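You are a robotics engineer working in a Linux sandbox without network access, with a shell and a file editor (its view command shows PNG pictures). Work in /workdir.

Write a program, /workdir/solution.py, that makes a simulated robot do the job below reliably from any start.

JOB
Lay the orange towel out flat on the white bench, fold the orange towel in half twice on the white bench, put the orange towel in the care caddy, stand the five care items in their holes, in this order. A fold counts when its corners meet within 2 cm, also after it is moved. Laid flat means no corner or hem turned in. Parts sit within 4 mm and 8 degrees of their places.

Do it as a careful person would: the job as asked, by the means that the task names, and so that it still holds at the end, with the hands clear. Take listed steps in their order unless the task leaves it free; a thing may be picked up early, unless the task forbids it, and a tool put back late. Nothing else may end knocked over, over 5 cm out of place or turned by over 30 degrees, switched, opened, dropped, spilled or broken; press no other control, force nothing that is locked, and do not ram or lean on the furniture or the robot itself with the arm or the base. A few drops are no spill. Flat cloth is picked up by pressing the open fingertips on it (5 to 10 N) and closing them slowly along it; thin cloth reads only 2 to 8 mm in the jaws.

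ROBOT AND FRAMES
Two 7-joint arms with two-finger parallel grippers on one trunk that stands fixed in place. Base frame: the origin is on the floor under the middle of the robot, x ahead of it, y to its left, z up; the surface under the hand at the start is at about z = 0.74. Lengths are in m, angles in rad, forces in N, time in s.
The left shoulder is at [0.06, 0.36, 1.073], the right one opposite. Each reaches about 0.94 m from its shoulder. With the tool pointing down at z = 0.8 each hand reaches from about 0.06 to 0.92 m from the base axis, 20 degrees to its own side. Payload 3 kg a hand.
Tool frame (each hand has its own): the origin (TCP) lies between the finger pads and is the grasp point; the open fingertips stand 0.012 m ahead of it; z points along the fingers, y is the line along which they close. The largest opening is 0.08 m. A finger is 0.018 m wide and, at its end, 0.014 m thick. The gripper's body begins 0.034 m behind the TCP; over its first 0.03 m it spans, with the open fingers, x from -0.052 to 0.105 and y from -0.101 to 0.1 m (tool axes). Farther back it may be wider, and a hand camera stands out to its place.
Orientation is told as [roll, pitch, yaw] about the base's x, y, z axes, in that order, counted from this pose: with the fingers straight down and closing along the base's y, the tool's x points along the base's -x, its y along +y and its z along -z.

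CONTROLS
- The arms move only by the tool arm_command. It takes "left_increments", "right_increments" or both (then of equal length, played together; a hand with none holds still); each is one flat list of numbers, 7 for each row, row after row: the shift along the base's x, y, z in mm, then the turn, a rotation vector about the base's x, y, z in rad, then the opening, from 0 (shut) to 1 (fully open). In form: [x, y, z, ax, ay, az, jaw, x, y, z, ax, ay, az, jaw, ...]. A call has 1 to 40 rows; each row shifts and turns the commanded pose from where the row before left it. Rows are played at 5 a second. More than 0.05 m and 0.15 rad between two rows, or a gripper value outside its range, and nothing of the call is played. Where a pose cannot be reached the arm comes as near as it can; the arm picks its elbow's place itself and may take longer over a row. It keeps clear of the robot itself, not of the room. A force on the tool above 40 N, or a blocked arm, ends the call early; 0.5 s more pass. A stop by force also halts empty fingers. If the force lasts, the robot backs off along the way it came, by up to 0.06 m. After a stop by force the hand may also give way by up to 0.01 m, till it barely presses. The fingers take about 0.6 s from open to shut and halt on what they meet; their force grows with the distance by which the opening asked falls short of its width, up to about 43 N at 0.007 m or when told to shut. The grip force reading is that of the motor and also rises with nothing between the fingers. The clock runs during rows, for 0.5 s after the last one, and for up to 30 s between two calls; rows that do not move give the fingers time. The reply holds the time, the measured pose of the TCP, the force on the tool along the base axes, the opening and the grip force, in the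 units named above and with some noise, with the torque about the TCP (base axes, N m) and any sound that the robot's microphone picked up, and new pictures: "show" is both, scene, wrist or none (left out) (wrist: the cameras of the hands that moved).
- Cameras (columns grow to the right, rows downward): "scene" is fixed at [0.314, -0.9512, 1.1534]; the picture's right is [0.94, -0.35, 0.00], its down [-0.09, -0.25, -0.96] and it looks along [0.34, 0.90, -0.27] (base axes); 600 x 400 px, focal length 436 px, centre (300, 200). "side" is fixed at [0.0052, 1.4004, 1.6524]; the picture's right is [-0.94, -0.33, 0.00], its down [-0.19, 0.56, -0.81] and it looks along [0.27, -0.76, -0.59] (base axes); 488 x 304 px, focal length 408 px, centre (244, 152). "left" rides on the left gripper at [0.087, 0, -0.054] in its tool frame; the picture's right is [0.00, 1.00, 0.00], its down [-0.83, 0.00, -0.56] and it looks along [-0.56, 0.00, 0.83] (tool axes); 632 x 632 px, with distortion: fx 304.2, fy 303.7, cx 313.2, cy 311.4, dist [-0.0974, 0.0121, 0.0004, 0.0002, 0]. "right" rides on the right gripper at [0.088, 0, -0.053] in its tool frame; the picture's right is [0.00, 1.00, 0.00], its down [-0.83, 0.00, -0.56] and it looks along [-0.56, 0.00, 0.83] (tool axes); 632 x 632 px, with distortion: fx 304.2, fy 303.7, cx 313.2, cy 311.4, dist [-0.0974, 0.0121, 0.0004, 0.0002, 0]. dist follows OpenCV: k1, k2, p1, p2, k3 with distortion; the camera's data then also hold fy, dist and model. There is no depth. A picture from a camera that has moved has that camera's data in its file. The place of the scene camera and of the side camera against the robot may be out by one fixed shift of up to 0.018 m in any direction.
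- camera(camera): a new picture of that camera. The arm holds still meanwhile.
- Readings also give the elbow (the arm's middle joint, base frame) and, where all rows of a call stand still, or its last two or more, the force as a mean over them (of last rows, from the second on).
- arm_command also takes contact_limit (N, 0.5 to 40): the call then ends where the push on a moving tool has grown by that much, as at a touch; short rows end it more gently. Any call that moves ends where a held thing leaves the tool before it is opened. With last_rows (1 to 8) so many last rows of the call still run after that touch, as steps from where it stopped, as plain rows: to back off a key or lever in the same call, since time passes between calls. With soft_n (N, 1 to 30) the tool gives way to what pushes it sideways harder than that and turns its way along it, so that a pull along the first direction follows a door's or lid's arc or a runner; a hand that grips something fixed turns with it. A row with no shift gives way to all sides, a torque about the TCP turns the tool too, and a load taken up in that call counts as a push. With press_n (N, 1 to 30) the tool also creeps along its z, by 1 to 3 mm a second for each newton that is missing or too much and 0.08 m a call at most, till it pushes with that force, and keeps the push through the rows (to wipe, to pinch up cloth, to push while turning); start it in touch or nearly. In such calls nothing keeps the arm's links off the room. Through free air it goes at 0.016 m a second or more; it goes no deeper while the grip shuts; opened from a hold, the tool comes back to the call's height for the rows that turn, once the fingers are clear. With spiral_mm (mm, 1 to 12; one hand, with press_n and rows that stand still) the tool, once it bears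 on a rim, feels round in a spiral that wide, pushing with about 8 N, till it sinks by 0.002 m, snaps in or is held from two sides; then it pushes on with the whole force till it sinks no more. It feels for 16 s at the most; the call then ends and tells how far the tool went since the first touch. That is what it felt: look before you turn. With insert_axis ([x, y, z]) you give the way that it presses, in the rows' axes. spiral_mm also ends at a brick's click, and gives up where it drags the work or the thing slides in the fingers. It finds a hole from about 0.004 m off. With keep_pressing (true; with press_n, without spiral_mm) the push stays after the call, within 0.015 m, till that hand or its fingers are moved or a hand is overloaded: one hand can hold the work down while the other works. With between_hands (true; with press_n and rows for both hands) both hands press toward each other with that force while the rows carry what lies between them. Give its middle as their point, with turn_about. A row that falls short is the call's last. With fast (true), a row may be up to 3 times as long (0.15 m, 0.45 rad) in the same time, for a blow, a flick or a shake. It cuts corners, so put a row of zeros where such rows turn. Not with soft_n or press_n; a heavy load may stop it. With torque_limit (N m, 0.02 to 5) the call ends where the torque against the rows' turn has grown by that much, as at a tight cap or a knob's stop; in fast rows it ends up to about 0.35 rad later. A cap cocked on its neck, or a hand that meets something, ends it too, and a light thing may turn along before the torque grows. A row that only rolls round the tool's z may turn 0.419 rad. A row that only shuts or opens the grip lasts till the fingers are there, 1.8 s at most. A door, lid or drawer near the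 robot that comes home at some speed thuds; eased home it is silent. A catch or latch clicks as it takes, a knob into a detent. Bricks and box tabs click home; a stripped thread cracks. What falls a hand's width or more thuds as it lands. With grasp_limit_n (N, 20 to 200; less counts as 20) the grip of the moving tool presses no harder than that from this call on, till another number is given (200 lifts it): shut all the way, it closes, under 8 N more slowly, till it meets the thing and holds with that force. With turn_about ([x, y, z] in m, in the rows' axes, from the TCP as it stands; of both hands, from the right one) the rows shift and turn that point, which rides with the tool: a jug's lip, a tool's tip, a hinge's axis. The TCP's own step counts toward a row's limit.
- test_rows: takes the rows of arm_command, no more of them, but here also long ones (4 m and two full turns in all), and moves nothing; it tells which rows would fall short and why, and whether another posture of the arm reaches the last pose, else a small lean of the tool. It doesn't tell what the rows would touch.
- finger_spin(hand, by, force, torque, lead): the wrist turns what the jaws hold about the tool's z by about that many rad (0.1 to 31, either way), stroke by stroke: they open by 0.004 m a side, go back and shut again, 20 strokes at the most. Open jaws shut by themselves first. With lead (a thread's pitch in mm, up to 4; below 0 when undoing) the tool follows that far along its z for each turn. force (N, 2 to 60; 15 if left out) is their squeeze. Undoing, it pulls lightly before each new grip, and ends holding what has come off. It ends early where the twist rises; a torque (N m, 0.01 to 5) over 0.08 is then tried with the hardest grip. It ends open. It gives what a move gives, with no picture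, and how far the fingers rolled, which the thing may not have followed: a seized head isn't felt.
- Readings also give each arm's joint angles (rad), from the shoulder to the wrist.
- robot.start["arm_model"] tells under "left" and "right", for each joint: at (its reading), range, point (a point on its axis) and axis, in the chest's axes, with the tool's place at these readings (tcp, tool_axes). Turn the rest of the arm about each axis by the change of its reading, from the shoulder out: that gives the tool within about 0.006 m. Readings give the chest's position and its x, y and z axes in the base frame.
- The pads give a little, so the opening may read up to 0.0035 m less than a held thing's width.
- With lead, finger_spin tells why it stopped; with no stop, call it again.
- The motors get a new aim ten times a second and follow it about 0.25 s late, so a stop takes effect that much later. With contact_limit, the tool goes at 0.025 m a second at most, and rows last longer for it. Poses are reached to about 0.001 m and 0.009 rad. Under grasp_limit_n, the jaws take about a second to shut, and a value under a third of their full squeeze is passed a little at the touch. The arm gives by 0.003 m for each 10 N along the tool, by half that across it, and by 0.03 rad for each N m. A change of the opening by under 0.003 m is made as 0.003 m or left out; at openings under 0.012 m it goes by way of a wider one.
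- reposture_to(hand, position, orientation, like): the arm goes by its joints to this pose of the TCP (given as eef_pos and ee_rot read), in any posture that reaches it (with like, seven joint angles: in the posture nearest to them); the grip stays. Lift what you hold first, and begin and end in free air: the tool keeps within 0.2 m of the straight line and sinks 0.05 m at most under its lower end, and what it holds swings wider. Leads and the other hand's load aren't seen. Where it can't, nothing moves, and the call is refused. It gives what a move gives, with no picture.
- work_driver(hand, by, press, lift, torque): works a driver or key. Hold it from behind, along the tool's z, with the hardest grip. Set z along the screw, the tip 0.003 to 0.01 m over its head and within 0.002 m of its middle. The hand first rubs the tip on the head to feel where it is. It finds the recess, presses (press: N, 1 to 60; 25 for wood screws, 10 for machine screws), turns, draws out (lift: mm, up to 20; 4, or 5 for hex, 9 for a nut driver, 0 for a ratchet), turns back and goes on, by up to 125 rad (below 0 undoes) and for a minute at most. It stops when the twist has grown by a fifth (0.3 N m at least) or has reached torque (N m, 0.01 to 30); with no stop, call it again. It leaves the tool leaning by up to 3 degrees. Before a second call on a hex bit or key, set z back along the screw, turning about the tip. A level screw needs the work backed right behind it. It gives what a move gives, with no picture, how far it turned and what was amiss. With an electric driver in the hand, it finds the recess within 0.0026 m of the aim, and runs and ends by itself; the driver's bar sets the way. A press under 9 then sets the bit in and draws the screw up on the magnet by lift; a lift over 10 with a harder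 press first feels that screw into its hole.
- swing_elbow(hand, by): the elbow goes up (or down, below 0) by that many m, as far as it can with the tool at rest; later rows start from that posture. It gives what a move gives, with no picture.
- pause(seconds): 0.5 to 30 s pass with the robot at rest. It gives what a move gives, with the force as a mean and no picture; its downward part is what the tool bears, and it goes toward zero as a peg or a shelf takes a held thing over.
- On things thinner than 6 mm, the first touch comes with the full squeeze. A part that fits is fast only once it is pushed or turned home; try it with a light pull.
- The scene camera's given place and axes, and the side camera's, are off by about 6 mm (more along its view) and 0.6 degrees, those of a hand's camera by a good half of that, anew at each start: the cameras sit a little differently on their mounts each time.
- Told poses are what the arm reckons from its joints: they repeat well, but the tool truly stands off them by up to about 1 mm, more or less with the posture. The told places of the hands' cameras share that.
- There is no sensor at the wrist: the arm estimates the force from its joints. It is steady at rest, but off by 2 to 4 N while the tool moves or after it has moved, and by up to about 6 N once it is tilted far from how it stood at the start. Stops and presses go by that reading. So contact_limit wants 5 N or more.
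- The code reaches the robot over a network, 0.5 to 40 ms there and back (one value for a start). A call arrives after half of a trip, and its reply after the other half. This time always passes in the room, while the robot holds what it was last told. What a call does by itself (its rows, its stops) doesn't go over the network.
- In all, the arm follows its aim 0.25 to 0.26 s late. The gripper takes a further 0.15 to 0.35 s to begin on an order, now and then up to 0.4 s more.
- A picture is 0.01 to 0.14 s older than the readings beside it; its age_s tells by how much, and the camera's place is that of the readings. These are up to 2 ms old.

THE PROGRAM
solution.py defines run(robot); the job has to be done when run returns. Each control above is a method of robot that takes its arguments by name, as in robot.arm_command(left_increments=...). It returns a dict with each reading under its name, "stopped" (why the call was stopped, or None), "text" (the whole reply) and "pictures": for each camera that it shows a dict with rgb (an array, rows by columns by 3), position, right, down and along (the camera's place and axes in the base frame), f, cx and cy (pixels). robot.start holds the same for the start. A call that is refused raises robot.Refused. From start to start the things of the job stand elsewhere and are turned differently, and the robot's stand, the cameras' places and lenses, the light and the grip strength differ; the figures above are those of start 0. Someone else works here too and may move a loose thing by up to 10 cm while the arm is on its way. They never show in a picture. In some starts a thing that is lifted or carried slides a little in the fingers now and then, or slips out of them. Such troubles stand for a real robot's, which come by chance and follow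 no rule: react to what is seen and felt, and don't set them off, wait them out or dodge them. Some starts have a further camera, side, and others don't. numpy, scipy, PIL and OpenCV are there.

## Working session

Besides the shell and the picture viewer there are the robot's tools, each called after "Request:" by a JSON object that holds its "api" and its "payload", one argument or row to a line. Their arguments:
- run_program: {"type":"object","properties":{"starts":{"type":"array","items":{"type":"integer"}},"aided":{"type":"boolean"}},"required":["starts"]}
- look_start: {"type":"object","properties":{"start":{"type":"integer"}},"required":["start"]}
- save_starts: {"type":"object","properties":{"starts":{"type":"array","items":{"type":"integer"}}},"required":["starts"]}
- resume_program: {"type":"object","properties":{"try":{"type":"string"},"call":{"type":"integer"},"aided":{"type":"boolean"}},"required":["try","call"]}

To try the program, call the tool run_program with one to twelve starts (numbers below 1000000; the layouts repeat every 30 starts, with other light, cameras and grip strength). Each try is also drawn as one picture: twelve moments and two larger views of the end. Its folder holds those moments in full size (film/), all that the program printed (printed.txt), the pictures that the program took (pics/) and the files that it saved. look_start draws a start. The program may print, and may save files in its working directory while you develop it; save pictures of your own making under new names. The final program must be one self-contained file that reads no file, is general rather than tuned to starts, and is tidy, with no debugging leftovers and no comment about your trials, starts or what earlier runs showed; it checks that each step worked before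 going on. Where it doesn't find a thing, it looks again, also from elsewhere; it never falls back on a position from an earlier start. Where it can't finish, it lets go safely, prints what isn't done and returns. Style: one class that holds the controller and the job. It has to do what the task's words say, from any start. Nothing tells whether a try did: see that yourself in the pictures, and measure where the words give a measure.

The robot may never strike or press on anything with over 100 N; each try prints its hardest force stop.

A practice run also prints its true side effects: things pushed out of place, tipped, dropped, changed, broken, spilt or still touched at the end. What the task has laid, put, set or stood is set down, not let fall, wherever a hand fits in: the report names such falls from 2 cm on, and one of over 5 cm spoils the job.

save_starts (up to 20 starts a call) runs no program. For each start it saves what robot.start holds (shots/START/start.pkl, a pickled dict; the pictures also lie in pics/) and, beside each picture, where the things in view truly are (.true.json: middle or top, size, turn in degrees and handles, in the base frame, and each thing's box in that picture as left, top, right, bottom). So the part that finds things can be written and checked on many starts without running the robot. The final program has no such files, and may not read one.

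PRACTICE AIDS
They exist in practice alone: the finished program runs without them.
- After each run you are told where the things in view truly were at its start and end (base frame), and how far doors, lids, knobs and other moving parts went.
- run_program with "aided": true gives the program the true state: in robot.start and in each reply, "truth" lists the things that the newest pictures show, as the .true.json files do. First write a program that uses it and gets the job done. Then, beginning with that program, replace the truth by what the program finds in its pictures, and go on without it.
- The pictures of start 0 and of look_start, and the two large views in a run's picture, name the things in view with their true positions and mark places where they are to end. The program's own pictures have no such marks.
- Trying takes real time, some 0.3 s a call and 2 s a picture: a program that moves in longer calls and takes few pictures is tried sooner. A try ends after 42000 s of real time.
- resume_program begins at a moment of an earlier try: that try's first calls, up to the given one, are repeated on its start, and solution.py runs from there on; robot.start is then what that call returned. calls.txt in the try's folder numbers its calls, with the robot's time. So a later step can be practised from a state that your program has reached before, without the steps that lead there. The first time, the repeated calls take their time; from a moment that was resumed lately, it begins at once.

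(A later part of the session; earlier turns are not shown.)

```bash
cd /workdir/dev; cat p2_towel.py p9_tail.py
```

```text
    # ------------------------------------------------------------------ the towel in pictures

    def outline(self, picture, around=None, radius=1.0):
        """The towel's outline on the bench as points a millimetre apart, or None."""
        low = np.array([self.near_x + 0.003, self.right_y + 0.003])
        high = np.array([self.near_x + 0.77, self.caddy["middle"][1] + 0.1])
        if around is not None:
            low, high = np.maximum(low, around - radius), np.minimum(high, around + radius)
        if (high - low).min() < 0.01:
            return None
        view = self.top_down(picture, low, high, BENCH_Z + 0.002).astype(np.float32) + 4
        red, green, blue = cv2.GaussianBlur(view, (0, 0), 0.7).transpose(2, 0, 1)
        cloth = self.largest(self.opened((red > 1.25 * green) & (red > 1.55 * blue) & (green > 0.9 * blue), 3))
        if cloth.sum() < 400:
            return None
        contours = cv2.findContours(cloth.astype(np.uint8), cv2.RETR_EXTERNAL, cv2.CHAIN_APPROX_NONE)[0]
        points = gaussian_filter1d(low + PIXEL * max(contours, key=len)[:, 0, ::-1], 1.5, axis=0, mode="wrap")
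        points = np.vstack([points, points[:1]])
        run = np.r_[0, np.cumsum(np.linalg.norm(np.diff(points, axis=0), axis=1))]
        marks = np.arange(0, run[-1], 0.001)
        points = np.c_[np.interp(marks, run, points[:, 0]), np.interp(marks, run, points[:, 1])]
        return points if cross(points, np.roll(points, -1, 0)).sum() > 0 else points[::-1]

    @staticmethod
    def tip_at(outline, index):
        """Describes the outline at a vertex: the two edges that meet there, and how much like a bare corner it is."""
        edges = []
        for way in (1, -1):
            points = outline[(index + way * np.arange(400)) % len(outline)]
            middle = points[6:38].mean(0)
            direction = np.linalg.svd(points[6:38] - middle, full_matrices=False)[2][0]
            direction *= np.sign(direction @ (middle - points[0]))
            length = 20
            while length < 390 and np.abs(cross(points[5:length + 5] - points[5], unit(
                    points[length + 4] - points[5]))).max() < 0.0018 + 2e-5 * length:
                length += 3
            edges.append((middle, direction, length / 1000))
        (m1, d1, l1), (m2, d2, l2) = edges
        angle = np.degrees(np.arccos(np.clip(d1 @ d2, -1, 1)))
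        point = m1 + d1 * cross(m2 - m1, d2) / cross(d1, d2) if 40 < angle < 140 else outline[index]
        blunt = np.linalg.norm(outline - point, axis=1).min()
        fault = abs(angle - 90) / 8 + max(blunt - 0.003, 0) / 0.002 + max(0.06 - min(l1, l2), 0) / 0.02
        if blunt > 0.005:
            point = outline[index]
        return {"index": index, "point": point, "edges": (d1, d2), "lengths": (l1, l2), "inward": unit(d1 + d2), "angle": angle,
                "fault": fault, "clean": fault < 1.6}

    def tips(self, outline):
        """All places where the outline turns sharply outward."""
        ahead, behind = np.roll(outline, -16, 0) - outline, outline - np.roll(outline, 16, 0)
        turn = np.arctan2(cross(behind, ahead), (behind * ahead).sum(1))
        peak = np.max([np.roll(turn, k) for k in range(-18, 19)], axis=0)
        return [self.tip_at(outline, i) for i in np.flatnonzero((turn >= peak) & (turn > 0.6))]

    def look_at_towel(self, hand="right"):
        """The whole outline from above, looking from other places if it isn't seen."""
        near, left = self.place_for_towel()
        middle = np.array([near + 0.18, left - 0.21] if hand == "right" else [near + 0.1, left - 0.06])
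        for shift in ((0.0, 0.0), (0.12, 0.0), (0.03, 0.15)):
            outline = self.outline(self.look_down(hand, middle + shift, 0.5 if hand == "right" else 0.4))
            if outline is not None:
                return outline
        raise Unfinished("the towel was not found")

    def place_for_towel(self):
        """Where the near hem and the left edge of the flat towel go: on the bench, and in reach of both hands."""
        left = self.wall_y() - min(0.04, 0.55 * (self.wall_y() - self.right_y - TOWEL_LONG))
        near = self.near_x + 0.015
        while self.stretch("right", (near, left - TOWEL_LONG + FROM_CORNER), BENCH_Z + TIP) < 0.235:
            near += 0.005
        return near, left

    def flat_corners(self, outline):
        """The four corners if the towel lies flat with nothing turned in, else None."""
        corners = [tip for tip in self.tips(outline) if tip["angle"] < 125]
        area = cross(outline, np.roll(outline, -1, 0)).sum() / 2
        if len(corners) != 4 or area < 0.95 * TOWEL_LONG * TOWEL_SHORT or not all(c["clean"] for c in corners):
            return None
        return corners

    def best_hem(self, outline):
        """The ends of the long hem that suits the two hands best, or None."""
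        tips = [tip for tip in self.tips(outline) if tip["angle"] > 68]
        best, best_score = None, -np.inf
        for first, second in permutations(tips, 2):
            chord = second["point"] - first["point"]
            arc = np.roll(outline, -first["index"], 0)[:(second["index"] - first["index"]) % len(outline)]
            length = np.linalg.norm(chord)
            least = TOWEL_LONG - (0.03 if first["clean"] and second["clean"] else 0.09)
            if not least < length < TOWEL_LONG + 0.02 or np.abs(cross(arc - arc[0], unit(chord))).max() > 0.03:
                continue
            ends = dict(zip(HANDS, (second, first) if chord[1] > 0 else (first, second)))
            score = 40 * length - sum(min(tip["fault"], 3) for tip in (first, second))
            if score > best_score and abs(unit(chord)[1]) > 0.6 and all(
                    self.can_pinch(h, *self.grip_at(ends[h], ends[OTHER[h]]["point"])) for h in HANDS):
                best, best_score = ends, score
        return best

    # ------------------------------------------------------------------ handling cloth

    def holds_cloth(self, hand):
        return self.jaw[hand] == 0 and self.width(hand) > 0.0012

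    @staticmethod
    def grip_at(tip, partner=None):
        """Where to pinch a tip, and the line that the jaws then close on: a hem, or the middle of a narrow tip."""
        if tip["angle"] < 68:
            return tip["point"] + 0.028 * tip["inward"], tip["inward"]
        merits = tip["lengths"] if partner is None else [edge @ (partner - tip["point"]) for edge in tip["edges"]]
        along = tip["edges"][int(np.argmax(merits))]
        inside = perp(along) * np.sign(perp(along) @ tip["inward"])
        return tip["point"] + FROM_CORNER * along + FROM_HEM * inside, along

    def can_pinch(self, hand, spot, along):
        """Whether the hand gets there, with both fingers on the bench and clear of the caddy."""
        for side in (-1, 1):
            finger = spot + side * 0.027 * perp(along)
            offset = finger - self.caddy["middle"]
            local = np.abs([offset @ self.caddy["along"], cross(self.caddy["along"], offset)])
            if (local < np.divide(CADDY_SIZE, 2) + 0.016).all():
                return False
        return self.reaches(hand, spot) and spot[0] > self.near_x + 0.005 and spot[1] > self.right_y + 0.005

    def facing(self, hand, xy, along):
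        """The yaw at which the hem in a hand's jaws runs that way."""
        middle = self.middle_yaw(hand, xy)
        return self.allowed_yaw(hand, xy, middle + wrap(heading(along) + self.twist[hand] - middle))

    def hover(self, hand, spot, along):
        self.twist[hand] = 0.0 if abs(wrap(heading(along) - self.middle_yaw(hand, spot))) < 2.3 else np.pi
        self.jaw[hand] = 0.04
        return self.travel(hand, self.aloft(hand, spot, BENCH_Z + 0.1, self.facing(hand, spot, along)), BENCH_Z + 0.15)

    def pinch(self, hand, spot, opening=0.04):
        """Presses the open fingertips on the cloth, closes them slowly along it and lifts it a little."""
        self.jaw[hand] = opening
        yaw = self.here(hand)[5]
        if not self.go(hand, pose(spot, BENCH_Z + 0.055, yaw), pose(spot, BENCH_Z + TIP + 0.011, yaw), step=0.02):
            self.let_go([hand])
            return False
        steps = [opening] * 4 + list(np.linspace(opening, 0.008, 4)[1:])
        self.play({hand: [[0] * 6 + [gap] for gap in steps]}, press_n=5)
        self.set_jaws([hand], 0.0)
        self.go(hand, self.raised(hand, 0.02), step=0.01, rest=1)
        if not self.holds_cloth(hand):
            self.let_go([hand])
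        return self.holds_cloth(hand)

    def let_go(self, hands):
        self.set_jaws(hands, 0.045)
        self.move({h: [self.aloft(h, self.here(h), self.here(h)[2] + 0.09, self.here(h)[5])] for h in hands}, step=0.03)

    def take_tip(self, hand, tip, partner=None):
        """Pinches the cloth at a tip of its outline, after a close look to see that the tip is still there."""
        spot, along = self.grip_at(tip, partner)
        if not self.hover(hand, spot, along):
            return False
        for deeper in (0.0, 0.008, 0.018):
            outline = self.outline(self.snap(hand), tip["point"], 0.08)
            if outline is None or np.linalg.norm(outline - tip["point"], axis=1).min() > 0.03:
                return False
            for seen in self.tips(outline):
                if (dist(seen["point"], tip["point"]) < 0.02 and seen["inward"] @ tip["inward"] > 0.95
                        and max(seen["fault"], tip["fault"]) < 3):
                    spot, tip = spot + seen["point"] - tip["point"], dict(tip, point=seen["point"])
                    break
            at = spot + deeper * tip["inward"]
            if self.can_pinch(hand, at, along) and self.pinch(hand, at):
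                return True
        return False

    def shake(self, hands):
        """Shakes the hanging towel out, so that bent hems and corners fall straight, and lets it come to rest."""
        strokes = [-70, 0] + [140, 0, -140, 0] * 2 + [120, 0, -80, 0, 30] + [0] * 14
        self.play({h: [[dx, 0, 0, 0, 0, 0, 0] for dx in strokes] for h in hands}, fast=True)
        return all(self.holds_cloth(h) for h in hands)

    def put_down(self):
        """Lowers whatever cloth the hands still hold on the free part of the bench, and lets go."""
        near, left = self.place_for_towel()
        hands = [h for h in HANDS if self.jaw[h] == 0]
        spots = {"left": (near + 0.05, left - 0.05), "right": (near + 0.05, left - 0.3)}
        high = [h for h in hands if self.holds_cloth(h)]
        if any(self.here(h)[2] > BENCH_Z + 0.06 for h in high):
            self.move({h: [self.aloft(h, spots[h], BENCH_Z + 0.035, self.here(h)[5])] for h in high}, step=0.03)
        if hands:
            self.let_go(hands)

    def trail(self, length):
        """The right hand lets the towel hang and draws it out so that its lowest corner lies before the left hand."""
        near, left = self.place_for_towel()
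        start = np.array([near - 0.01, left - 0.06])
        way = unit((0.42, self.right_y + 0.06 - start[1]))
        end = start + (length + 0.05) * way
        yaw = self.facing("right", end, -way)
        top = BENCH_Z + 0.54
        if not (self.go("right", self.aloft("right", self.here("right"), top - 0.1, self.here("right")[5]),
                        self.aloft("right", (0.5, left - 0.19), top, yaw)) and self.shake(["right"])):
            return False
        path = [(start, top - 0.02), (start, BENCH_Z + TIP + length + 0.02), (end, BENCH_Z + 0.04)]
        return self.go("right", *[self.aloft("right", xy, z, yaw) for xy, z in path],
                       step=0.03) and self.holds_cloth("right")

    def spread(self, span, drop, way=-1, height=0.035):
        """Both hands lift the towel `span` apart so that it hangs by `drop`, shake it out and lay it along x."""
        near, left = self.place_for_towel()
        y = {"left": left - FROM_CORNER, "right": left - FROM_CORNER - span}
        end = near + (SWEEP if way < 0 else TOWEL_SHORT - SWEEP)
        start = max(end - way * (drop + 0.06), 0.29)

        def carry(*points, **options):
            return self.move({h: [self.aloft(h, (x, y[h]), BENCH_Z + z, self.facing(h, (end, y[h]), (0, -SIDE[h])))
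                                  for x, z in points] for h in HANDS}, **options)

        self.move({h: [self.aloft(h, self.here(h), BENCH_Z + 0.15, self.here(h)[5])] for h in HANDS})
        if not (carry((0.47, drop + 0.12)) and self.shake(HANDS)):
            return False
        carry((start, drop + 0.09), (start, drop + 0.04), step=0.03, rest=4)
        return carry((end - way * 0.02, 0.04), (end, height), step=0.025) and all(self.holds_cloth(h) for h in HANDS)

    def sweep_off(self, hands, way):
        """Opens the hands on the bench and brushes the hem that stood between their fingers down flat."""
        self.set_jaws(hands, 0.025)
        ends = {h: self.here(h)[:2] + SWEEP * np.asarray(way) for h in hands}
        self.move({h: [self.aloft(h, ends[h], BENCH_Z + z, self.here(h)[5]) for z in (TIP + 0.0035, 0.05, 0.1)]
                   for h in hands}, step=0.012)

    def lay_by_hem(self, span, way):
        if self.spread(span, TOWEL_SHORT - 0.015, way, TIP + 0.005):
            self.sweep_off(HANDS, (way, 0))

    def long_hem_end(self, outline):
        """The tip at the other end of the long hem that starts in the left hand, or None."""
        anchor = self.here("left")[:2]
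        best, best_score = None, -np.inf
        for tip in self.tips(outline):
            offset = anchor - tip["point"]
            length = np.linalg.norm(offset)
            if (tip["angle"] > 60 and TOWEL_LONG - 0.11 < length < TOWEL_LONG and offset[0] < -0.1 and offset[1] > 0.17
                    and max(edge @ unit(offset) for edge in tip["edges"]) > np.cos(0.35)
                    and self.can_pinch("right", *self.grip_at(tip, anchor))):
                score = 40 * length - min(tip["fault"], 3)
                if score > best_score:
                    best, best_score = tip, score
        return best

    def open_out(self, outline):
        """From any heap: the right hand draws a corner out for the left, and then finds the long hem's other end."""
        middle = outline.mean(0)
        tips = [tip for tip in self.tips(outline) if self.can_pinch("right", *self.grip_at(tip))]
        tips.sort(key=lambda tip: min(tip["fault"], 3) - 15 * dist(tip["point"], middle))
        if not any(self.take_tip("right", tip) for tip in tips[:2]):
            return
        length = 0.44
        for _ in range(2):
            if not self.trail(length):
                return
            held = self.here("right")[:2]
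            tips = self.tips(self.look_at_towel("left"))
            length = max(dist(tip["point"], held) for tip in tips)
            tips = [tip for tip in tips if dist(tip["point"], held) > length - 0.07
                    and self.can_pinch("left", *self.grip_at(tip, held))]
            if tips:
                break
            self.park("left")
        else:
            return
        tip = min(tips, key=lambda tip: min(tip["fault"], 4) - 40 * dist(tip["point"], held))
        if not self.take_tip("left", tip, held) or not self.spread(min(dist(self.here("left")[:2], held), 0.41), 0.25):
            return
        self.let_go(["right"])
        tip = self.long_hem_end(self.look_at_towel())
        if tip is not None and self.take_tip("right", tip, self.here("left")[:2]):
            self.lay_by_hem(dist(self.here("left")[:3], self.here("right")[:3]), -1)

    def lay_flat(self):
        relaid = 0
        for _ in range(10):
            self.put_down()
            self.park("left")
            outline = self.look_at_towel()
            corners = self.flat_corners(outline)
            if corners:
                return corners
            ends = self.best_hem(outline) if relaid < 4 else None
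            if ends is None:
                relaid = 0
                self.open_out(outline)
            elif all(self.take_tip(h, ends[h], ends[OTHER[h]]["point"]) for h in HANDS[::-1]):
                span = dist(self.here("left")[:2], self.here("right")[:2])
                if all(tip["clean"] for tip in ends.values()):
                    span = TOWEL_LONG - 2 * FROM_CORNER
                self.lay_by_hem(span, 1 if relaid % 2 else -1)
                relaid += 1
        raise Unfinished("the towel could not be laid flat")

    def run(self):
        self.survey()
        self.lay_flat()


def run(robot):
    CaddyJob(robot).run()
```

```bash
cd /workdir/dev; cat p5_items.py
```

```text
    # ------------------------------------------------------------------ the care items in pictures

    @staticmethod
    def ring(width, square, centre=(0.0, 0.0), length=None):
        """Points round a circle or a rectangle, with their outward normals: rows of x, y, nx, ny."""
        if not square:
            normals = toward(np.arange(32) * np.pi / 16).T
            return np.c_[centre + normals * width / 2, normals]
        half = np.array([length or width, width]) / 2
        normals = np.repeat([[1.0, 0.0], [0.0, 1.0], [-1.0, 0.0], [0.0, -1.0]], 8, axis=0)
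        sideways = np.abs(normals[:, ::-1]) * np.tile(np.linspace(-0.8, 0.8, 8), 4)[:, None]
        return np.c_[centre + (normals + sideways) * half, normals]

    def fit_edges(self, picture, shape, z, xy, reach, angles):
        """Lays a shape's edges on those in the picture, within `reach` of xy: place, angle and how well they agree."""
        cell = 0.0005
        low = np.asarray(xy) - (np.linalg.norm(shape[:, :2], axis=1).max() + reach + 0.012)
        view = np.log(self.top_down(picture, low, 2 * np.asarray(xy) - low, z, cell=cell).astype(np.float32) + 12)

        def best(blur, xy, reach, step, angles):
            slopes = np.stack(np.gradient(cv2.GaussianBlur(view, (0, 0), blur), axis=(0, 1)), -1) * blur
            shifts = np.arange(-reach, reach + step / 2, step)
            places = xy + np.stack(np.meshgrid(shifts, shifts), -1).reshape(-1, 2)
            found = []
            for angle in angles:
                turn = np.array([toward(angle), perp(toward(angle))])
                cells = np.rint((places[:, None] + shape[:, :2] @ turn - low) / cell).astype(int)
                across = np.einsum("pkcn,kn->pkc", slopes[cells[..., 0], cells[..., 1]], shape[:, 2:] @ turn)
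                strength = np.linalg.norm(across, axis=2)
                scores = (strength / (strength + 0.05)).mean(1)
                found.append((scores.max(), angle, places[scores.argmax()]))
            return max(found, key=lambda one: one[0])

        _, angle, xy = best(2.5, xy, reach, 0.001, angles)
        spacing = angles[1] - angles[0] if len(angles) > 1 else 0.0
        score, angle, xy = best(1.3, xy, 0.001, 0.00025, np.unique(angle + spacing * np.linspace(-0.8, 0.8, 9)))
        return xy, angle, score

    def hole(self, item):
        return self.caddy_point(HOLE_ALONG, item.hole[0])

    def on_rack(self, point):
        offset, along = point[:2] - self.caddy_point(HOLE_ALONG, 0), self.caddy["along"]
        return abs(offset @ along) < 0.04 and abs(cross(along, offset)) < CADDY_SIZE[1] / 2 + 0.005

    def find_rack(self, picture):
        """Corrects the caddy's place by the rims of the holes and the rack's long sides."""
        near, far = np.subtract(RACK_ALONG, HOLE_ALONG)
        sides = [(x, y, 1.0, 0.0) for x in (near, far) for y in np.linspace(-0.1, 0.1, 20)]
        shape = np.vstack([self.ring(item.hole[1], item.square, (0.0, item.hole[0])) for item in ITEMS] + [sides])
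        xy, angle, score = self.fit_edges(picture, shape, RACK_Z, self.caddy_point(HOLE_ALONG, 0), 0.012,
                                          heading(self.caddy["along"]) + np.linspace(-0.06, 0.06, 7))
        if score < 0.25:
            return False
        self.caddy = {"middle": xy - HOLE_ALONG * toward(angle), "along": toward(angle)}
        return True

    def patches(self, picture, item):
        """How much each pixel looks like the middle of the item's telltale patch, and the best sight lines to it."""
        tone = np.log(self.balanced(picture))
        colours = np.dstack([tone[..., 0] - tone[..., 1], tone[..., 2] - tone[..., 1], tone.max(2)])
        match = ((colours > item.low) & (colours < item.high)).all(2).astype(np.float32)
        match[385:] = 0
        size = picture["f"] * item.parts[-1][2] / (picture["position"][2] - BENCH_Z - item.mark)
        likeness = cv2.GaussianBlur(match, (0, 0), size / 3) - cv2.GaussianBlur(match, (0, 0), size)
        peaks = np.argwhere((likeness > 0.15) & (likeness >= cv2.dilate(likeness, np.ones((11, 11)))))
        peaks = peaks[np.argsort(-likeness[tuple(peaks.T)])[:10]]
        lines = self.sight_lines(picture, peaks[:, ::-1]) @ picture["axes"] if len(peaks) else []
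        return likeness, [unit(line) for line in lines]

    def locate(self, item, pictures):
        """The place of the item's telltale patch, where sight lines from two pictures meet; or None."""
        if item is BRUSH:       # black bristles do not show against the rack, but the wooden handle does
            axis = [[*self.hole(item), RACK_Z + z] for z in (0.005, 0.01, 0.015)]
            shown = [self.balanced(p)[tuple(self.pixels(p, axis).T[::-1])] for p in pictures[:3]]
            if all(np.median(colours[:, 0] / colours[:, 2]) > 1.4 for colours in shown[:2]):
                return np.r_[self.hole(item), FLOOR_Z + item.mark]
        seen = [(picture, *self.patches(picture, item)) for picture in pictures]
        best, best_score = None, 0.7
        for (first, _, lines), (second, _, others) in combinations(seen, 2):
            for a, b in product(lines, others):
                s, t = np.linalg.lstsq(np.c_[a, -b], second["position"] - first["position"], rcond=None)[0]
                ends = first["position"] + s * a, second["position"] + t * b
                point = np.mean(ends, axis=0)
                if (dist(*ends) > 0.006 or not BENCH_Z < point[2] < RACK_Z + item.mark + 0.01
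                        or point[0] < self.near_x - 0.03 or point[1] < self.right_y - 0.03
                        or (item is BRUSH and point[2] < RACK_Z + 0.04 and self.on_rack(point))):
                    continue
                votes = sorted(likeness[tuple(self.pixels(picture, point)[::-1])] for picture, likeness, _ in seen)
                if sum(votes[-3:]) > best_score:
                    best, best_score = point, sum(votes[-3:])
        return best

    def find_items(self):
        """The caddy and every item that can be found, looking from more places while one is missing."""
        self.park("right")
        pictures, places = [], {}
        views = ((0.2, 0.6), (0.13, 0.74), (0.22, 0.84), (0.3, 0.66), (0.12, 0.5), (0.16, 0.98), (0.4, 0.8), (0.15, 0.33))
        for dx, dy in views:
            pictures.append(self.look_down("left", (self.near_x + dx, self.right_y + dy), 0.4))
            if len(pictures) == 1 and not self.find_rack(pictures[0]):
                self.look_for_caddy()
            if len(pictures) >= 3:
                found = {item: self.locate(item, pictures) for item in ITEMS if item not in places}
                places.update({item: point for item, point in found.items() if point is not None})
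                if len(places) == len(ITEMS):
                    break
        return places

    def in_hole(self, item, mark):
        return dist(mark[:2], self.hole(item)) < 0.015 and -0.02 < mark[2] - item.mark - FLOOR_Z < 0.011

    @staticmethod
    def top_of(item, mark):
        """The top of an item if it stands: on the bench, on the stock board or on something higher."""
        foot = mark[2] - item.mark + 0.002
        return np.r_[mark[:2], (foot if foot > BOARD_Z + 0.007 else np.clip(foot, BENCH_Z, BOARD_Z)) + item.parts[-1][1]]

    def look_over(self, hand, point, yaw):
        """A picture from straight above a point."""
        camera = np.array([point[0], point[1], max(point[2] + 0.13, 0.95)])
        tcp = camera.copy()
        for _ in range(4):
            goal = self.aloft(hand, tcp, tcp[2], yaw)
            tcp += camera - goal[:3] - axes_of(goal) @ CAMERA
        self.travel(hand, goal)
        return self.snap(hand)

    def look_at_item(self, hand, item, mark, yaw):
        """A close look: whether the item stands, the place of its top and its angle; None if it is not there."""
        top, (_, height, width) = self.top_of(item, mark), item.parts[-1]
        picture = self.look_over(hand, top, yaw)
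        readings = []
        if mark[2] > BENCH_Z + item.mark - 0.018:
            angles = np.arange(18) * np.pi / 36 if item.square else [0.0]
            xy, angle, score = self.fit_edges(picture, self.ring(width, item.square), top[2] - 0.001, mark[:2], 0.011, angles)
            readings.append((score, True, np.r_[xy, top[2]], angle))
        if mark[2] < BENCH_Z + item.mark - 0.004 or self.on_rack(mark):
            patch = height / 2 if len(item.parts) == 1 else height - 0.007
            z = max(mark[2] + 0.002 - (width / 2 if item.square else 0.0), BENCH_Z + width / 2)
            shape = np.vstack([self.ring(w, True, ((a + b) / 2 - patch, 0.0), b - a) for a, b, w in item.parts])
            xy, angle, score = self.fit_edges(picture, shape, z + (width / 2 if item.square else 0.0), mark[:2], 0.008,
                                              np.arange(72) * np.pi / 36)
            readings.append((score, False, np.r_[xy + (height - patch) * toward(angle), z], angle))
        score, *reading = max(readings, key=lambda one: one[0])
        return reading if score > 0.45 else None

    # ------------------------------------------------------------------ handling the care items

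    def obstacles(self, places, but):
        """Points on the caddy's rim and on the other items."""
        rim = self.ring(CADDY_SIZE[1], True, length=CADDY_SIZE[0])[:, :2]
        rim = np.vstack([rim, rim * 1.25]).clip(-np.divide(CADDY_SIZE, 2), np.divide(CADDY_SIZE, 2))
        points = [[*self.caddy_point(*p), BENCH_Z + CADDY_HEIGHT] for p in rim]
        for item, mark in places.items():
            if item is not but:
                foot = min(self.top_of(item, mark)[2] - item.parts[-1][1], mark[2] - item.mark + 0.018)
                points += [[*p, foot + top] for _, top, width in item.parts
                           for p in self.ring(width, False, mark[:2])[::4, :2]]
        return np.array(points)

    @staticmethod
    def clearance(at, opening, points):
        """Room between points and the fingers, body and camera of a hand."""
        x, y, z = ((points - at[:3]) @ axes_of(at)).T
        fingers = np.max([np.abs(x) - 0.012, np.abs(y) - opening / 2 - 0.016 - 1.5 * np.maximum(-z - 0.008, 0), z - TIP], 0)
        body = np.max([-0.052 - x, x - 0.105, np.abs(y) - 0.1, z + 0.034], 0)
        return float(np.minimum(fingers, body).min())

    def hand_for(self, item, point):
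        """The hand that can stand upright at the point; if both can, one that also gets to the item's hole."""
        def slack(hand, xy):
            return 0.245 - abs(self.stretch(hand, xy, point[2]) - 0.46)

        return max(HANDS, key=lambda h: (slack(h, point) > 0, slack(h, self.hole(item)) > 0, h == "left", slack(h, point)))

    def grasp_pose(self, hand, item, top, places, angle=None):
        """The upright grasp with the most room round it, and that room. `angle` is that of a square item's sides."""
        middle = self.middle_yaw(hand, top)
        yaws = np.arange(-16, 16) * np.pi / 8 if angle is None else angle + np.arange(-5, 6) * np.pi / 2
        points = self.obstacles(places, item)
        grasps = [pose(top, top[2] - item.grip, yaw) for yaw in yaws if abs(yaw - middle) < 2.4]
        rooms = [self.clearance(at, item.parts[-1][2] + 0.024, points) for at in grasps]
        return max(zip(grasps, rooms), key=lambda pair: min(pair[1], 0.01) - 0.001 * abs(pair[0][5] - middle))

    def holds(self, hand, item):
        return self.jaw[hand] == 0 and abs(self.width(hand) - item.parts[-1][2]) < 0.006

    def release(self, hand):
        """Opens the fingers a little and draws them straight back."""
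        self.set_jaws([hand], min(self.width(hand) + 0.014, OPEN))
        at = self.here(hand)
        back = at - np.r_[0.04 * axes_of(at)[:, 2], 0, 0, 0]
        self.go(hand, back, back + [0, 0, 0.06, 0, 0, 0], step=0.02)

    def close_on(self, hand, item, at):
        """Goes in along the fingers, grips and lifts; False if the hand met something or holds nothing."""
        before = at - np.r_[0.03 * axes_of(at)[:, 2], 0, 0, 0]
        if self.go(hand, before + [0, 0, 0.02, 0, 0, 0], before, step=0.025) and self.go(
                hand, at, step=0.005, contact_limit=8):
            self.set_jaws([hand], 0.0)
        if self.holds(hand, item):
            self.go(hand, self.raised(hand, 0.035), step=0.012)
        if not self.holds(hand, item):
            self.release(hand)
        return self.holds(hand, item)

    def set_down(self, hand, foot, tilt=0.0):
        """Stands the held item, whose foot is that far under the TCP, on the free bench right of the caddy."""
        wide = hand == "right" and tilt != 0
        xy = np.array([self.near_x + 0.2, self.wall_y() - 0.25] if wide else [self.near_x + 0.1, self.wall_y() - 0.08])
        yaw = self.azimuth(hand, xy) - SIDE[hand] * np.pi / 2
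        self.travel(hand, pose(xy, 0.87 + foot, yaw), 0.87 + foot)
        self.go(hand, *[tilted(xy, z + foot, yaw, tilt) for z in (0.85, BENCH_Z + 0.02)], step=0.03)
        self.go(hand, self.raised(hand, -0.04), step=0.005, contact_limit=6)
        self.release(hand)

    def set_upright(self, item, top, angle, places):
        """Takes a lying item near its top, turns it upright and stands it on the bench."""
        foot = item.parts[-1][1] - 0.009
        spot, z = top[:2] - 0.009 * toward(angle), max(top[2] + 0.002, BENCH_Z + 0.017)
        points, opening = self.obstacles(places, item), item.parts[-1][2] + 0.02
        options = []
        for hand, (side, lean) in product(HANDS, ((-1, 0.65), (1, 0.3), (1, 0.0))):
            middle = self.middle_yaw(hand, spot)
            at = tilted(spot, z, middle + wrap(heading(-side * toward(angle)) - middle), side * lean)
            outward = at[3:5] @ toward(self.azimuth(hand, spot))
            if (0.215 < self.stretch(hand, spot, z, outward) < 0.7 and abs(at[5] - middle) < 2.6
                    and (side > 0 or foot > 0.068)):
                options.append((min(self.clearance(at, opening, points), 0.008) + 0.003 * lean, hand, at, side * lean - side * np.pi / 2))
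        for _, hand, at, tilt in sorted(options, key=lambda option: -option[0]):
            self.park(OTHER[hand], far=True)
            self.jaw[hand] = opening
            if self.travel(hand, at + [0, 0, 0.14, 0, 0, 0], 0.93) and self.close_on(hand, item, at):
                self.set_down(hand, foot, tilt)
                return

    def insert(self, hand, item):
        """Carries the held item to the rack and lowers it into its hole; False if it still holds it outside."""
        foot = item.parts[-1][1] - item.grip

        def over(xy, z):
            return self.aloft(hand, xy, z + foot, heading(self.caddy["along"]) - SIDE[hand] * np.pi / 2)

        def seated():
            return self.here(hand)[2] - foot < FLOOR_Z + 0.009

        self.travel(hand, over(self.caddy_point(0.065, -SIDE[hand] * 0.075), 0.85), 0.85 + foot)
        if not (self.holds(hand, item) and self.find_rack(self.snap(hand))):
            return False
        for spiral in (4, 7):
            self.go(hand, over(self.hole(item), 0.85), over(self.hole(item), RACK_Z + 0.009), step=0.025, rest=1)
            if not self.holds(hand, item):
                return False
            self.go(hand, over(self.hole(item), FLOOR_Z - 0.003), step=0.005, contact_limit=6)
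            for options in ({}, {"spiral_mm": spiral}):
                if not seated():
                    self.play({hand: [[0] * 7] * 10}, press_n=8, **options)
            if seated():
                self.release(hand)
                return True
            self.go(hand, self.raised(hand, 0.03), step=0.015)
        return False

    def stand(self, item, places):
        """One go at an item; True if it was felt to sink into its hole."""
        top = self.top_of(item, places[item])
        hand = self.hand_for(item, top)
        self.park(OTHER[hand], far=True)
        self.jaw[hand] = item.parts[-1][2] + 0.024
        reading = self.look_at_item(hand, item, places[item], self.grasp_pose(hand, item, top, places)[0][5])
        if reading is None:
            return False
        stands, top, angle = reading
        if not stands:
            self.set_upright(item, top, angle, places)
        elif self.close_on(hand, item, self.grasp_pose(hand, item, top, places, angle if item.square else None)[0]):
            if self.stretch(hand, self.hole(item), top[2]) < 0.705 and self.insert(hand, item):
                return True
            if self.holds(hand, item):
                self.set_down(hand, item.parts[-1][1] - item.grip)
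            else:
                self.release(hand)
        return False

    def stand_items(self):
        """Stands the items in their holes and checks after each where they all are."""
        tries, seated = dict.fromkeys(ITEMS, 0), dict.fromkeys(ITEMS, False)
        while True:
            places = self.find_items()
            left = [item for item in ITEMS if not (seated[item] and item in places and self.in_hole(item, places[item]))]
            if not left:
                return
            tops = {item: self.top_of(item, places[item]) for item in left if item in places and tries[item] < 6}
            if not tops:
                raise Unfinished("not in its hole: " + ", ".join(item.name for item in left))
            roomy = [item for item, top in tops.items()
                     if self.grasp_pose(self.hand_for(item, top), item, top, places)[1] > 0.003]
            item = (roomy or list(tops))[0]
            tries[item] += 1
            seated[item] = self.stand(item, places)
```

```bash
cd /workdir/dev; cat hooks.py build.sh e12.py e15.py; cat seq.py show.py util.py last.sh lr.sh
```

```text
# ======== development wrapper ========
import pickle, time, sys, traceback
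np.set_printoptions(precision=3, suppress=True, linewidth=200)
LOG = open('log.txt', 'w')
def log(*a): print(*a, file=LOG, flush=True)
def short(v):
    if isinstance(v, Item): return v.name.split()[0]
        if 'rgb' in v: return '<pic>'
        if 'fault' in v: return 'tip%s a%.0f f%.1f l%.3f/%.3f' % (v['point'], v['angle'], v['fault'], *v['lengths'])
        return '{' + ', '.join('%s: %s' % (short(k), short(x)) for k, x in v.items()) + '}'
    if isinstance(v, np.ndarray): return str(v) if v.size < 13 else '<%s>' % (v.shape,)
    if isinstance(v, (list, tuple)): return '(' + ', '.join(short(x) for x in v) + ')'
    if isinstance(v, float): return '%.4f' % v
    return str(v)
class Dev(CaddyJob):
    n = 0; calls = 0; truth = None; t0 = time.time()
    def __init__(self, robot):
        if 'arm_model' not in robot.start:
            robot.start['arm_model'] = {h: {'point': [[0.06, 0.36 * SIDE[h], 0]] * 2} for h in HANDS}
        CaddyJob.__init__(self, robot)
        if 'MEM' in globals() and robot.start['time_s'] > 1:
            self.__dict__.update({k: v for k, v in pickle.loads(MEM).items() if k not in ('jaw', 'n', 'calls')})
            self.calls = CALLS
            self.jaw = {h: 0.0 if self.width(h) < 0.012 else min(self.width(h), OPEN) for h in HANDS}
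    def view(self, cam, name):
        p = self.call('camera', camera=cam)['pictures'][cam]; self.n += 1
        cv2.imwrite('my_%03d_%s_%s.png' % (self.n, cam, name), p['rgb'][:, :, ::-1]); t = self.thing('orange towel')
        log('   VIEW', self.n, '#%d' % self.calls, cam, name, t and (t['own_corners'], t['lies_open']))
    def call(self, control, **a):
        r = CaddyJob.call(self, control, **a); self.calls += 1; s = self.state
        if r.get('truth'): self.truth = r['truth']
        if control != 'camera':
            hs = [h for h in HANDS if h + '_increments' in a or a.get('hand') == h] or HANDS
            opt = {k: v for k, v in a.items() if 'increments' not in k}
            log('      #%d t=%.1f' % (self.calls, s['time_s']), *['%s%s F%s w%.4f g%.0f' % (h[0], self.here(h), s[h + '_force'], self.width(h), s[h + '_gripper_force']) for h in hs], opt or '', 'Q', *[np.round(s[h + '_joint angles'], 2) for h in hs])
            ex = [l for l in r['text'].split('\n') if l.strip() and not l.startswith(('time_s', 'left_', 'right_', 'chest ', 'left joints allow', 'right joints allow', 'stops so far'))]
            if ex: log('      TEXT', ex)
        return r
    def find_items(self):
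        places = CaddyJob.find_items(self); T = {x['name']: x for x in (self.truth or []) if 'centre' in x}
        log('ERRS', *['%s%s' % (i.name[:4], (1000 * (p - [*T[i.name]['centre'][:2], T[i.name]['foot_top_z'][0] + i.mark])).round(0).astype(int) if i.name in T else p) for i, p in places.items()], 'CADDY', 'care caddy' in T and (1000 * (self.caddy['middle'] - T['care caddy']['centre'][:2])).round(1))
        return places
    def thing(self, name):
        l = [x for x in (self.truth or []) if x['name'] == name]
        return l[-1] if l else None
    def snap(self, hand):
        p = CaddyJob.snap(self, hand); self.n += 1; f = sys._getframe(1)
        while f.f_code.co_name in ('look_down', 'w', 'look_at_towel', '<listcomp>', '<genexpr>', 'look_over'): f = f.f_back
        q = dict(p); q['rgb'] = cv2.imencode('.png', p['rgb'])[1]
        pickle.dump(dict(pic=q, truth=self.truth, hand=hand, poses={h: self.here(h) for h in HANDS}, widths={h: self.width(h) for h in HANDS},
                         mem={k: v for k, v in self.__dict__.items() if k not in ('robot', 'state', 'truth')}), open('my_%03d_%s_%s.pkl' % (self.n, hand[0], f.f_code.co_name), 'wb'))
        t = self.thing('orange towel')
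        log('   PIC', self.n, '#%d' % self.calls, hand, f.f_code.co_name, t and (t['own_corners'], t['lies_open']))
        return p
def traced(name):
    fn = getattr(CaddyJob, name)
    def w(self, *a, **k):
        quiet = name in QUIET
        if not quiet: log('>', name, *[short(x) for x in a if not (isinstance(x, dict) and len(x) > 2 and isinstance(next(iter(x)), Item))], short(k) if k else '')
        r = fn(self, *a, **k)
        log('<', name, short(r), *(['w=%.4f' % self.width(a[0])] if name == 'pinch' else []), *([] if quiet else ['t=%.0f #%d real=%.0f' % (self.state['time_s'], self.calls, time.time() - self.t0)]))
        return r
    setattr(Dev, name, w)
QUIET = 'fit_edges long_hem_end best_hem flat_corners calibrate find_bench find_caddy'.split()
for _n in QUIET + 'stand insert set_upright set_down close_on trail open_out spread take_tip pinch lay_flat'.split() + globals().get('MORE', []):
    if hasattr(CaddyJob, _n): traced(_n)
def run(robot):
    job = Dev(robot)
    try:
        globals().get('experiment', Dev.run)(job)
    except Exception:
        log(traceback.format_exc()); print(traceback.format_exc().strip().split('\n')[-1])
    log('END', short({k: v for k, v in job.__dict__.items() if k in ('mount', 'near_x', 'right_y', 'caddy')}))
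#!/bin/bash
# build.sh [experiment.py|-] [RUN CALL]  |  build.sh final
cd /workdir/dev
cat p[0-9]_*.py > job.py
if [ "$1" = final ]; then cp job.py ../solution.py; else
  cat job.py hooks.py > ../solution.py
  if [ -n "$1" -a "$1" != - ]; then cat $1 >> ../solution.py; fi
  if [ -n "$2" ]; then python3 mem.py $2 $3 >> ../solution.py; fi
fi
python3 -m py_compile ../solution.py && echo built; date
def cn(job, cam='scene', name='x'):
    job.view(cam, name)
    return np.array(job.thing('orange towel')['own_corners'])[:, :2]
def pinch_all(job, grips, opening=0.034, press=6, thick=0.002):
    hands = list(grips); tilt = thick / 0.03
    for h in hands: job.jaw[h] = opening
    job.move({h: [pose(s - opening / 2 * i, BENCH_Z + z, job.here(h)[5], tilt * i) for z in (0.055, TIP + 0.009 + thick)] for h, (s, i) in grips.items()}, step=0.02)
    gaps = np.linspace(opening, 0.008, 4)[1:]
    job.play({h: [[0] * 6 + [opening]] * 4 + [[*(1000 * (opening - 0.004) / 6 * i), 0, 0, 0, 0, g] for g in gaps] for h, (s, i) in grips.items()}, press_n=press)
    job.set_jaws(hands, 0.0)
    job.move({h: [pose(job.here(h), job.here(h)[2] + 0.012, job.here(h)[5])] for h in hands}, step=0.01, rest=1)
    assert all(job.holds_cloth(h) for h in hands)
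def scoop(job, grips, flap, thick, press=6):
    hands = list(grips); opening = flap; tilt = (thick + 0.002) / (opening + 0.007)
    for h in hands: job.jaw[h] = opening
    job.move({h: [pose(s + (opening / 2 - 0.012) * i, BENCH_Z + z, job.here(h)[5], tilt * i) for z in (0.055, TIP + 0.009 + thick)] for h, (s, i) in grips.items()}, step=0.02)
    gaps = np.linspace(opening, 0.008, 4)[1:]
    job.play({h: [[0] * 6 + [opening]] * 4 + [[*(5 * i), 0, 0, 0, 0, opening]] * 4 + [[0] * 6 + [opening]] + [[0] * 6 + [g] for g in gaps] for h, (s, i) in grips.items()}, press_n=press)
    job.set_jaws(hands, 0.0)
    job.move({h: [pose(job.here(h), job.here(h)[2] + 0.012, job.here(h)[5])] for h in hands}, step=0.01, rest=1)
    assert all(job.holds_cloth(h) for h in hands)
def carry(job, at, goal, pts):
    job.move({h: [job.aloft(h, at[h][:2] + s * (goal[h] - at[h][:2]), BENCH_Z + TIP + z, at[h][5]) for s, z in pts] for h in at}, step=0.02)
def release(job, hands, way, z):
    job.move({h: [pose(job.here(h), BENCH_Z + TIP + z, job.here(h)[5])] for h in hands}, step=0.02)
    job.set_jaws(hands, 0.022)
    job.move({h: [job.aloft(h, job.here(h)[:2] + 0.04 * way, BENCH_Z + TIP + zz, job.here(h)[5]) for zz in (z, 0.08)] for h in hands}, step=0.012)
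FL = 0.02
def fold1(job):
    outline = job.look_at_towel()
    tips = [t for t in job.tips(outline) if t['angle'] < 125]
    tips.sort(key=lambda t: t['point'][0])
    src = dict(zip(('right', 'left'), sorted(tips[:2], key=lambda t: t['point'][1])))
    dst = dict(zip(('right', 'left'), sorted(tips[2:], key=lambda t: t['point'][1])))
    way = unit(sum(dst[h]['point'] - src[h]['point'] for h in HANDS))
    grips = {}
    for h in HANDS[::-1]:
        along = unit(src[OTHER[h]]['point'] - src[h]['point'])
        grips[h] = (src[h]['point'] + FROM_CORNER * along + FL * way, way)
        job.hover(h, grips[h][0], along)
    pinch_all(job, grips)
    cn(job, 'right', 'held')
    at = {h: job.here(h) for h in HANDS}
    goal = {h: dst[h]['point'] - FL * way + FROM_CORNER * unit(dst[OTHER[h]]['point'] - dst[h]['point']) for h in HANDS}
    carry(job, at, goal, [(0.15, 0.06), (0.5, 0.11), (0.8, 0.07), (0.88, 0.045)])
    job.snap('left'); job.snap('right')
    carry(job, at, goal, [(1, 0.012)])
    release(job, HANDS, way, 0.007)
    job.park('left'); job.look_at_towel()
def rect(job):
    outline = job.look_at_towel()
    (cx, cy), sides, ang = cv2.minAreaRect((outline * 1000).astype(np.float32))
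    ang = np.radians(ang) + (0 if sides[0] > sides[1] else np.pi / 2)
    way = toward(ang); way *= np.sign(way[1]); mid = np.array([cx, cy]) / 1000; half = max(sides) / 2000
    log('rect', mid, sides, way)
    return mid, half, way
def fold2(job):
    mid, half, way = rect(job)
    end = mid - (half - 0.004) * way
    pull = end[1] - (job.right_y - 0.032)
    spot = end + 0.05 * way
    job.hover('right', spot, -perp(way)); yaw = job.here('right')[5]
    job.jaw['right'] = 0.03
    job.go('right', pose(spot, BENCH_Z + TIP + 0.014, yaw), step=0.02)
    n = int(np.ceil(pull / 0.008))
    job.play({'right': [[0] * 6 + [0.03]] * 4 + [[*(-1000 * pull / n * way), 0, 0, 0, 0, 0.03]] * n}, press_n=6)
    job.go('right', job.raised('right', 0.06))
    end = end - pull * way
    tilt = 1.1; job.jaw['right'] = 0.045
    grip = end + 0.012 * way
    job.go('right', pose(end - 0.05 * way, 0.83, yaw, tilt * way), pose(end - 0.04 * way, 0.75, yaw, tilt * way), step=0.03)
    job.go('right', pose(grip, 0.748, yaw, tilt * way), step=0.01, contact_limit=10)
    job.set_jaws(['right'], 0.0)
    job.go('right', pose(grip - 0.02 * way, 0.79, yaw), pose(grip - 0.045 * way, 0.79, yaw), step=0.015)
    c = cn(job, 'right', 'upright')
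    at = {'right': job.here('right')}
    left = c[np.argsort(c[:, 1])[2:]].mean(0)
    goal = {'right': left - 0.022 * way - 0.07 * -perp(way)}
    carry(job, at, goal, [(0.15, 0.08), (0.5, 0.15), (0.8, 0.09), (0.86, 0.06), (1, 0.016)])
    release(job, ['right'], way, 0.011)
def transfer(job):
    mid, half, way = rect(job)
    end = mid - (half - 0.002) * way
    spot = end + 0.065 * way
    job.jaw['right'] = 0.04
    yaw = heading(-perp(way))
    job.travel('right', pose(spot, 0.84, yaw))
    job.go('right', pose(spot, BENCH_Z + TIP + 0.018, yaw), step=0.02)
    pull = end[1] - (job.right_y - 0.032)
    n = int(np.ceil(pull / 0.008))
    job.play({'right': [[0] * 6 + [0.04]] * 4 + [[0, -1000 * pull / n, 0, 0, 0, 0, 0.04]] * n}, press_n=6)
    job.go('right', job.raised('right', 0.06)); cn(job, 'right', 'dragged')
    end = end - [0, pull]
    tilt = 1.1; job.jaw['right'] = 0.05
    grip = end + 0.014 * way
    job.go('right', pose(end - 0.05 * way, 0.83, yaw, tilt * way), pose(end - 0.04 * way, 0.752, yaw, tilt * way), step=0.03)
    job.go('right', pose(grip, 0.75, yaw, tilt * way), step=0.01, contact_limit=10); cn(job, 'right', 'around')
    job.set_jaws(['right'], 0.0)
    job.go('right', pose(grip, 0.8, yaw, 0.7 * way), pose(grip + 0.04 * way, 0.9, yaw, 0.2 * way), pose(grip + 0.12 * way, 1.0, yaw), step=0.02)
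    cn(job, 'scene', 'hang')
    a = -job.caddy['along']; yaw2 = heading(perp(-a))
    P = lambda s, z: job.aloft('right', job.caddy_point(s, 0), z, yaw2)
    job.go('right', P(0.19, 1.0), P(0.19, 0.945), step=0.02, rest=3); cn(job, 'scene', 'beyond')
    job.go('right', P(0.08, 0.92), P(0.0, 0.86), step=0.015); cn(job, 'scene', 'rack')
    job.go('right', P(-0.075, 0.81), P(-0.1, 0.80), P(-0.095, 0.77), step=0.015); cn(job, 'right', 'down')
    job.set_jaws(['right'], 0.024); cn(job, 'right', 'open')
    job.go('right', job.here('right') + np.r_[0.025 * a, 0, 0, 0, 0], job.here('right') + np.r_[0.025 * a, 0.1, 0, 0, 0], step=0.012); cn(job, 'right', 'up')
    job.look_down('right', job.caddy['middle'], 0.35)
def experiment(job):
    fold2(job); transfer(job)
def experiment(job):
    job.survey()
    job.stand_items()
    print('ITEMS DONE')
from util import *
import re
# seq.py run... : one line of small top-down pictures per overview look
ims=[];lab=[]
W=int(sys.argv[2]); cols=int(sys.argv[1])
for r in sys.argv[3:]:
    for f in files(r+'/my_*.pkl'):
        if re.search('survey|take_tip|genexpr',f): continue
        d=load(f); j=d['job']; low=np.array([j.near_x-.01,j.right_y-.02]); im=j.top_down(d['pic'],low,low+[.52,.48],.742).copy()
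        px=lambda p:tuple(int(v) for v in ((np.array(p[:2])-low)*1000)[::-1])
        ol=j.outline(d['pic'])
        if ol is not None:
            for t in j.tips(ol): cv2.circle(im,px(t['point']),9,(0,255,0) if t['clean'] else (0,0,255),2)
        t=d['T'].get('orange towel')
        if t:
            for c in t['own_corners']: cv2.circle(im,px(c),4,(0,0,0),-1)
        ims.append(im[:,:,::-1].copy()); lab.append('%s #%d %s%s %s'%(r.split('start')[1],j.calls,d['hand'][0],os.path.basename(f)[9],t['lies_open'] if t else ''))
mont(ims,'/workdir/v/a.png',cols,W,lab); print(len(ims))
from util import *
# show.py cols w [o] patterns : raw pictures, or top-down with tips when 'o' is given
a=sys.argv[3:]; o=a[0]=='o'; ims=[];lab=[]
for f in files(*a[o:]):
    if f.endswith('.png'): ims.append(cv2.imread(f)); lab.append(f[-30:]); continue
    d=load(f); im=d['pic']['rgb']; j=d['job']
    if o and j.caddy:
        low=np.array([j.near_x-.02,j.right_y-.03]); im=j.top_down(d['pic'],low,low+[.62,.56],.742).copy()
        px=lambda p:tuple(int(v) for v in ((np.array(p[:2])-low)*1000)[::-1])
        ol=j.outline(d['pic'])
        if ol is not None:
            for t in j.tips(ol):
                cv2.circle(im,px(t['point']),7,(0,255,0) if t['clean'] else (0,0,255),1)
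        if 'orange towel' in d['T']:
            for c in d['T']['orange towel']['own_corners']: cv2.circle(im,px(c),2,(0,0,0),-1)
    ims.append(im[:,:,::-1].copy()); lab.append(d['name'])
mont(ims,'/workdir/v/a.png',int(sys.argv[1]),int(sys.argv[2]),lab); print(len(ims))
import sys,glob,pickle,os,cv2,numpy as np
sys.path.insert(0,'/workdir/dev')
from mont import mont
from job import *
np.set_printoptions(precision=4,suppress=True,linewidth=200)
def load(f):
    d=pickle.load(open(f,'rb')); d['pic']['rgb']=cv2.imdecode(d['pic']['rgb'],1)
    j=CaddyJob.__new__(CaddyJob); j.__dict__.update(d['mem']); d['job']=j; d['name']=f.split('/')[-2].replace('start','s')+' '+os.path.basename(f)[3:-4]
    d['T']={x['name']:x for x in (d['truth'] or []) if 'centre' in x}
    return d
def files(*pats):
    return [f for p in pats for f in sorted(glob.glob('/workdir/runs/'+p))]
#!/bin/bash
# last.sh [regex] : log of the newest run, shortened
d=$(ls -d /workdir/runs/0*| tail -1); sed 's/ F\[[^]]*\]//g; s/ Q .*//; s/real=[0-9]*//; s/   */ /g' $d/log.txt | grep -E "${1:-.}" | cut -c1-${2:-170}
#!/bin/bash
# lr.sh RUN regex [width]: filtered logs of all starts of a run
for d in /workdir/runs/$1*; do echo "== $(basename $d)"; sed 's/ F\[[^]]*\]//g; s/ Q .*//; s/real=[0-9]*//; s/   */ /g; s/\[ /[/g' $d/log.txt | grep -E "${2:-.}" | cut -c1-${3:-170}; done
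```

View /workdir/start0/pics/000_scene.png

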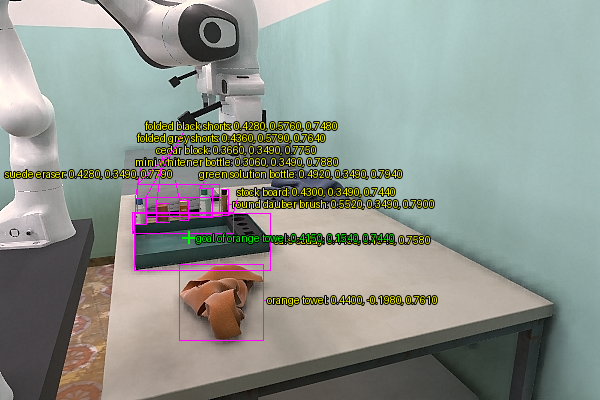

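```bash
cd /workdir/dev; ls ../runs | tail -40; python3 seq.py 6 260 015_start0 015_start8
```

```text
015_start7
015_start8
016_start8
017_start8
018_start13
019_start13
020_start13
021_start13
022_start13
023_start13
024_start13
025_start13
026_start13
028_start10
028_start14
028_start20
028_start23
028_start5
028_start6
029_start0
029_start14
029_start20
029_start5
030_start10
030_start14
030_start20
030_start23
030_start5
030_start6
031_start14
031_start5
031_start6
032_start100
032_start113
032_start140
032_start173
032_start214
032_start232
032_start262
032_start305
42
```

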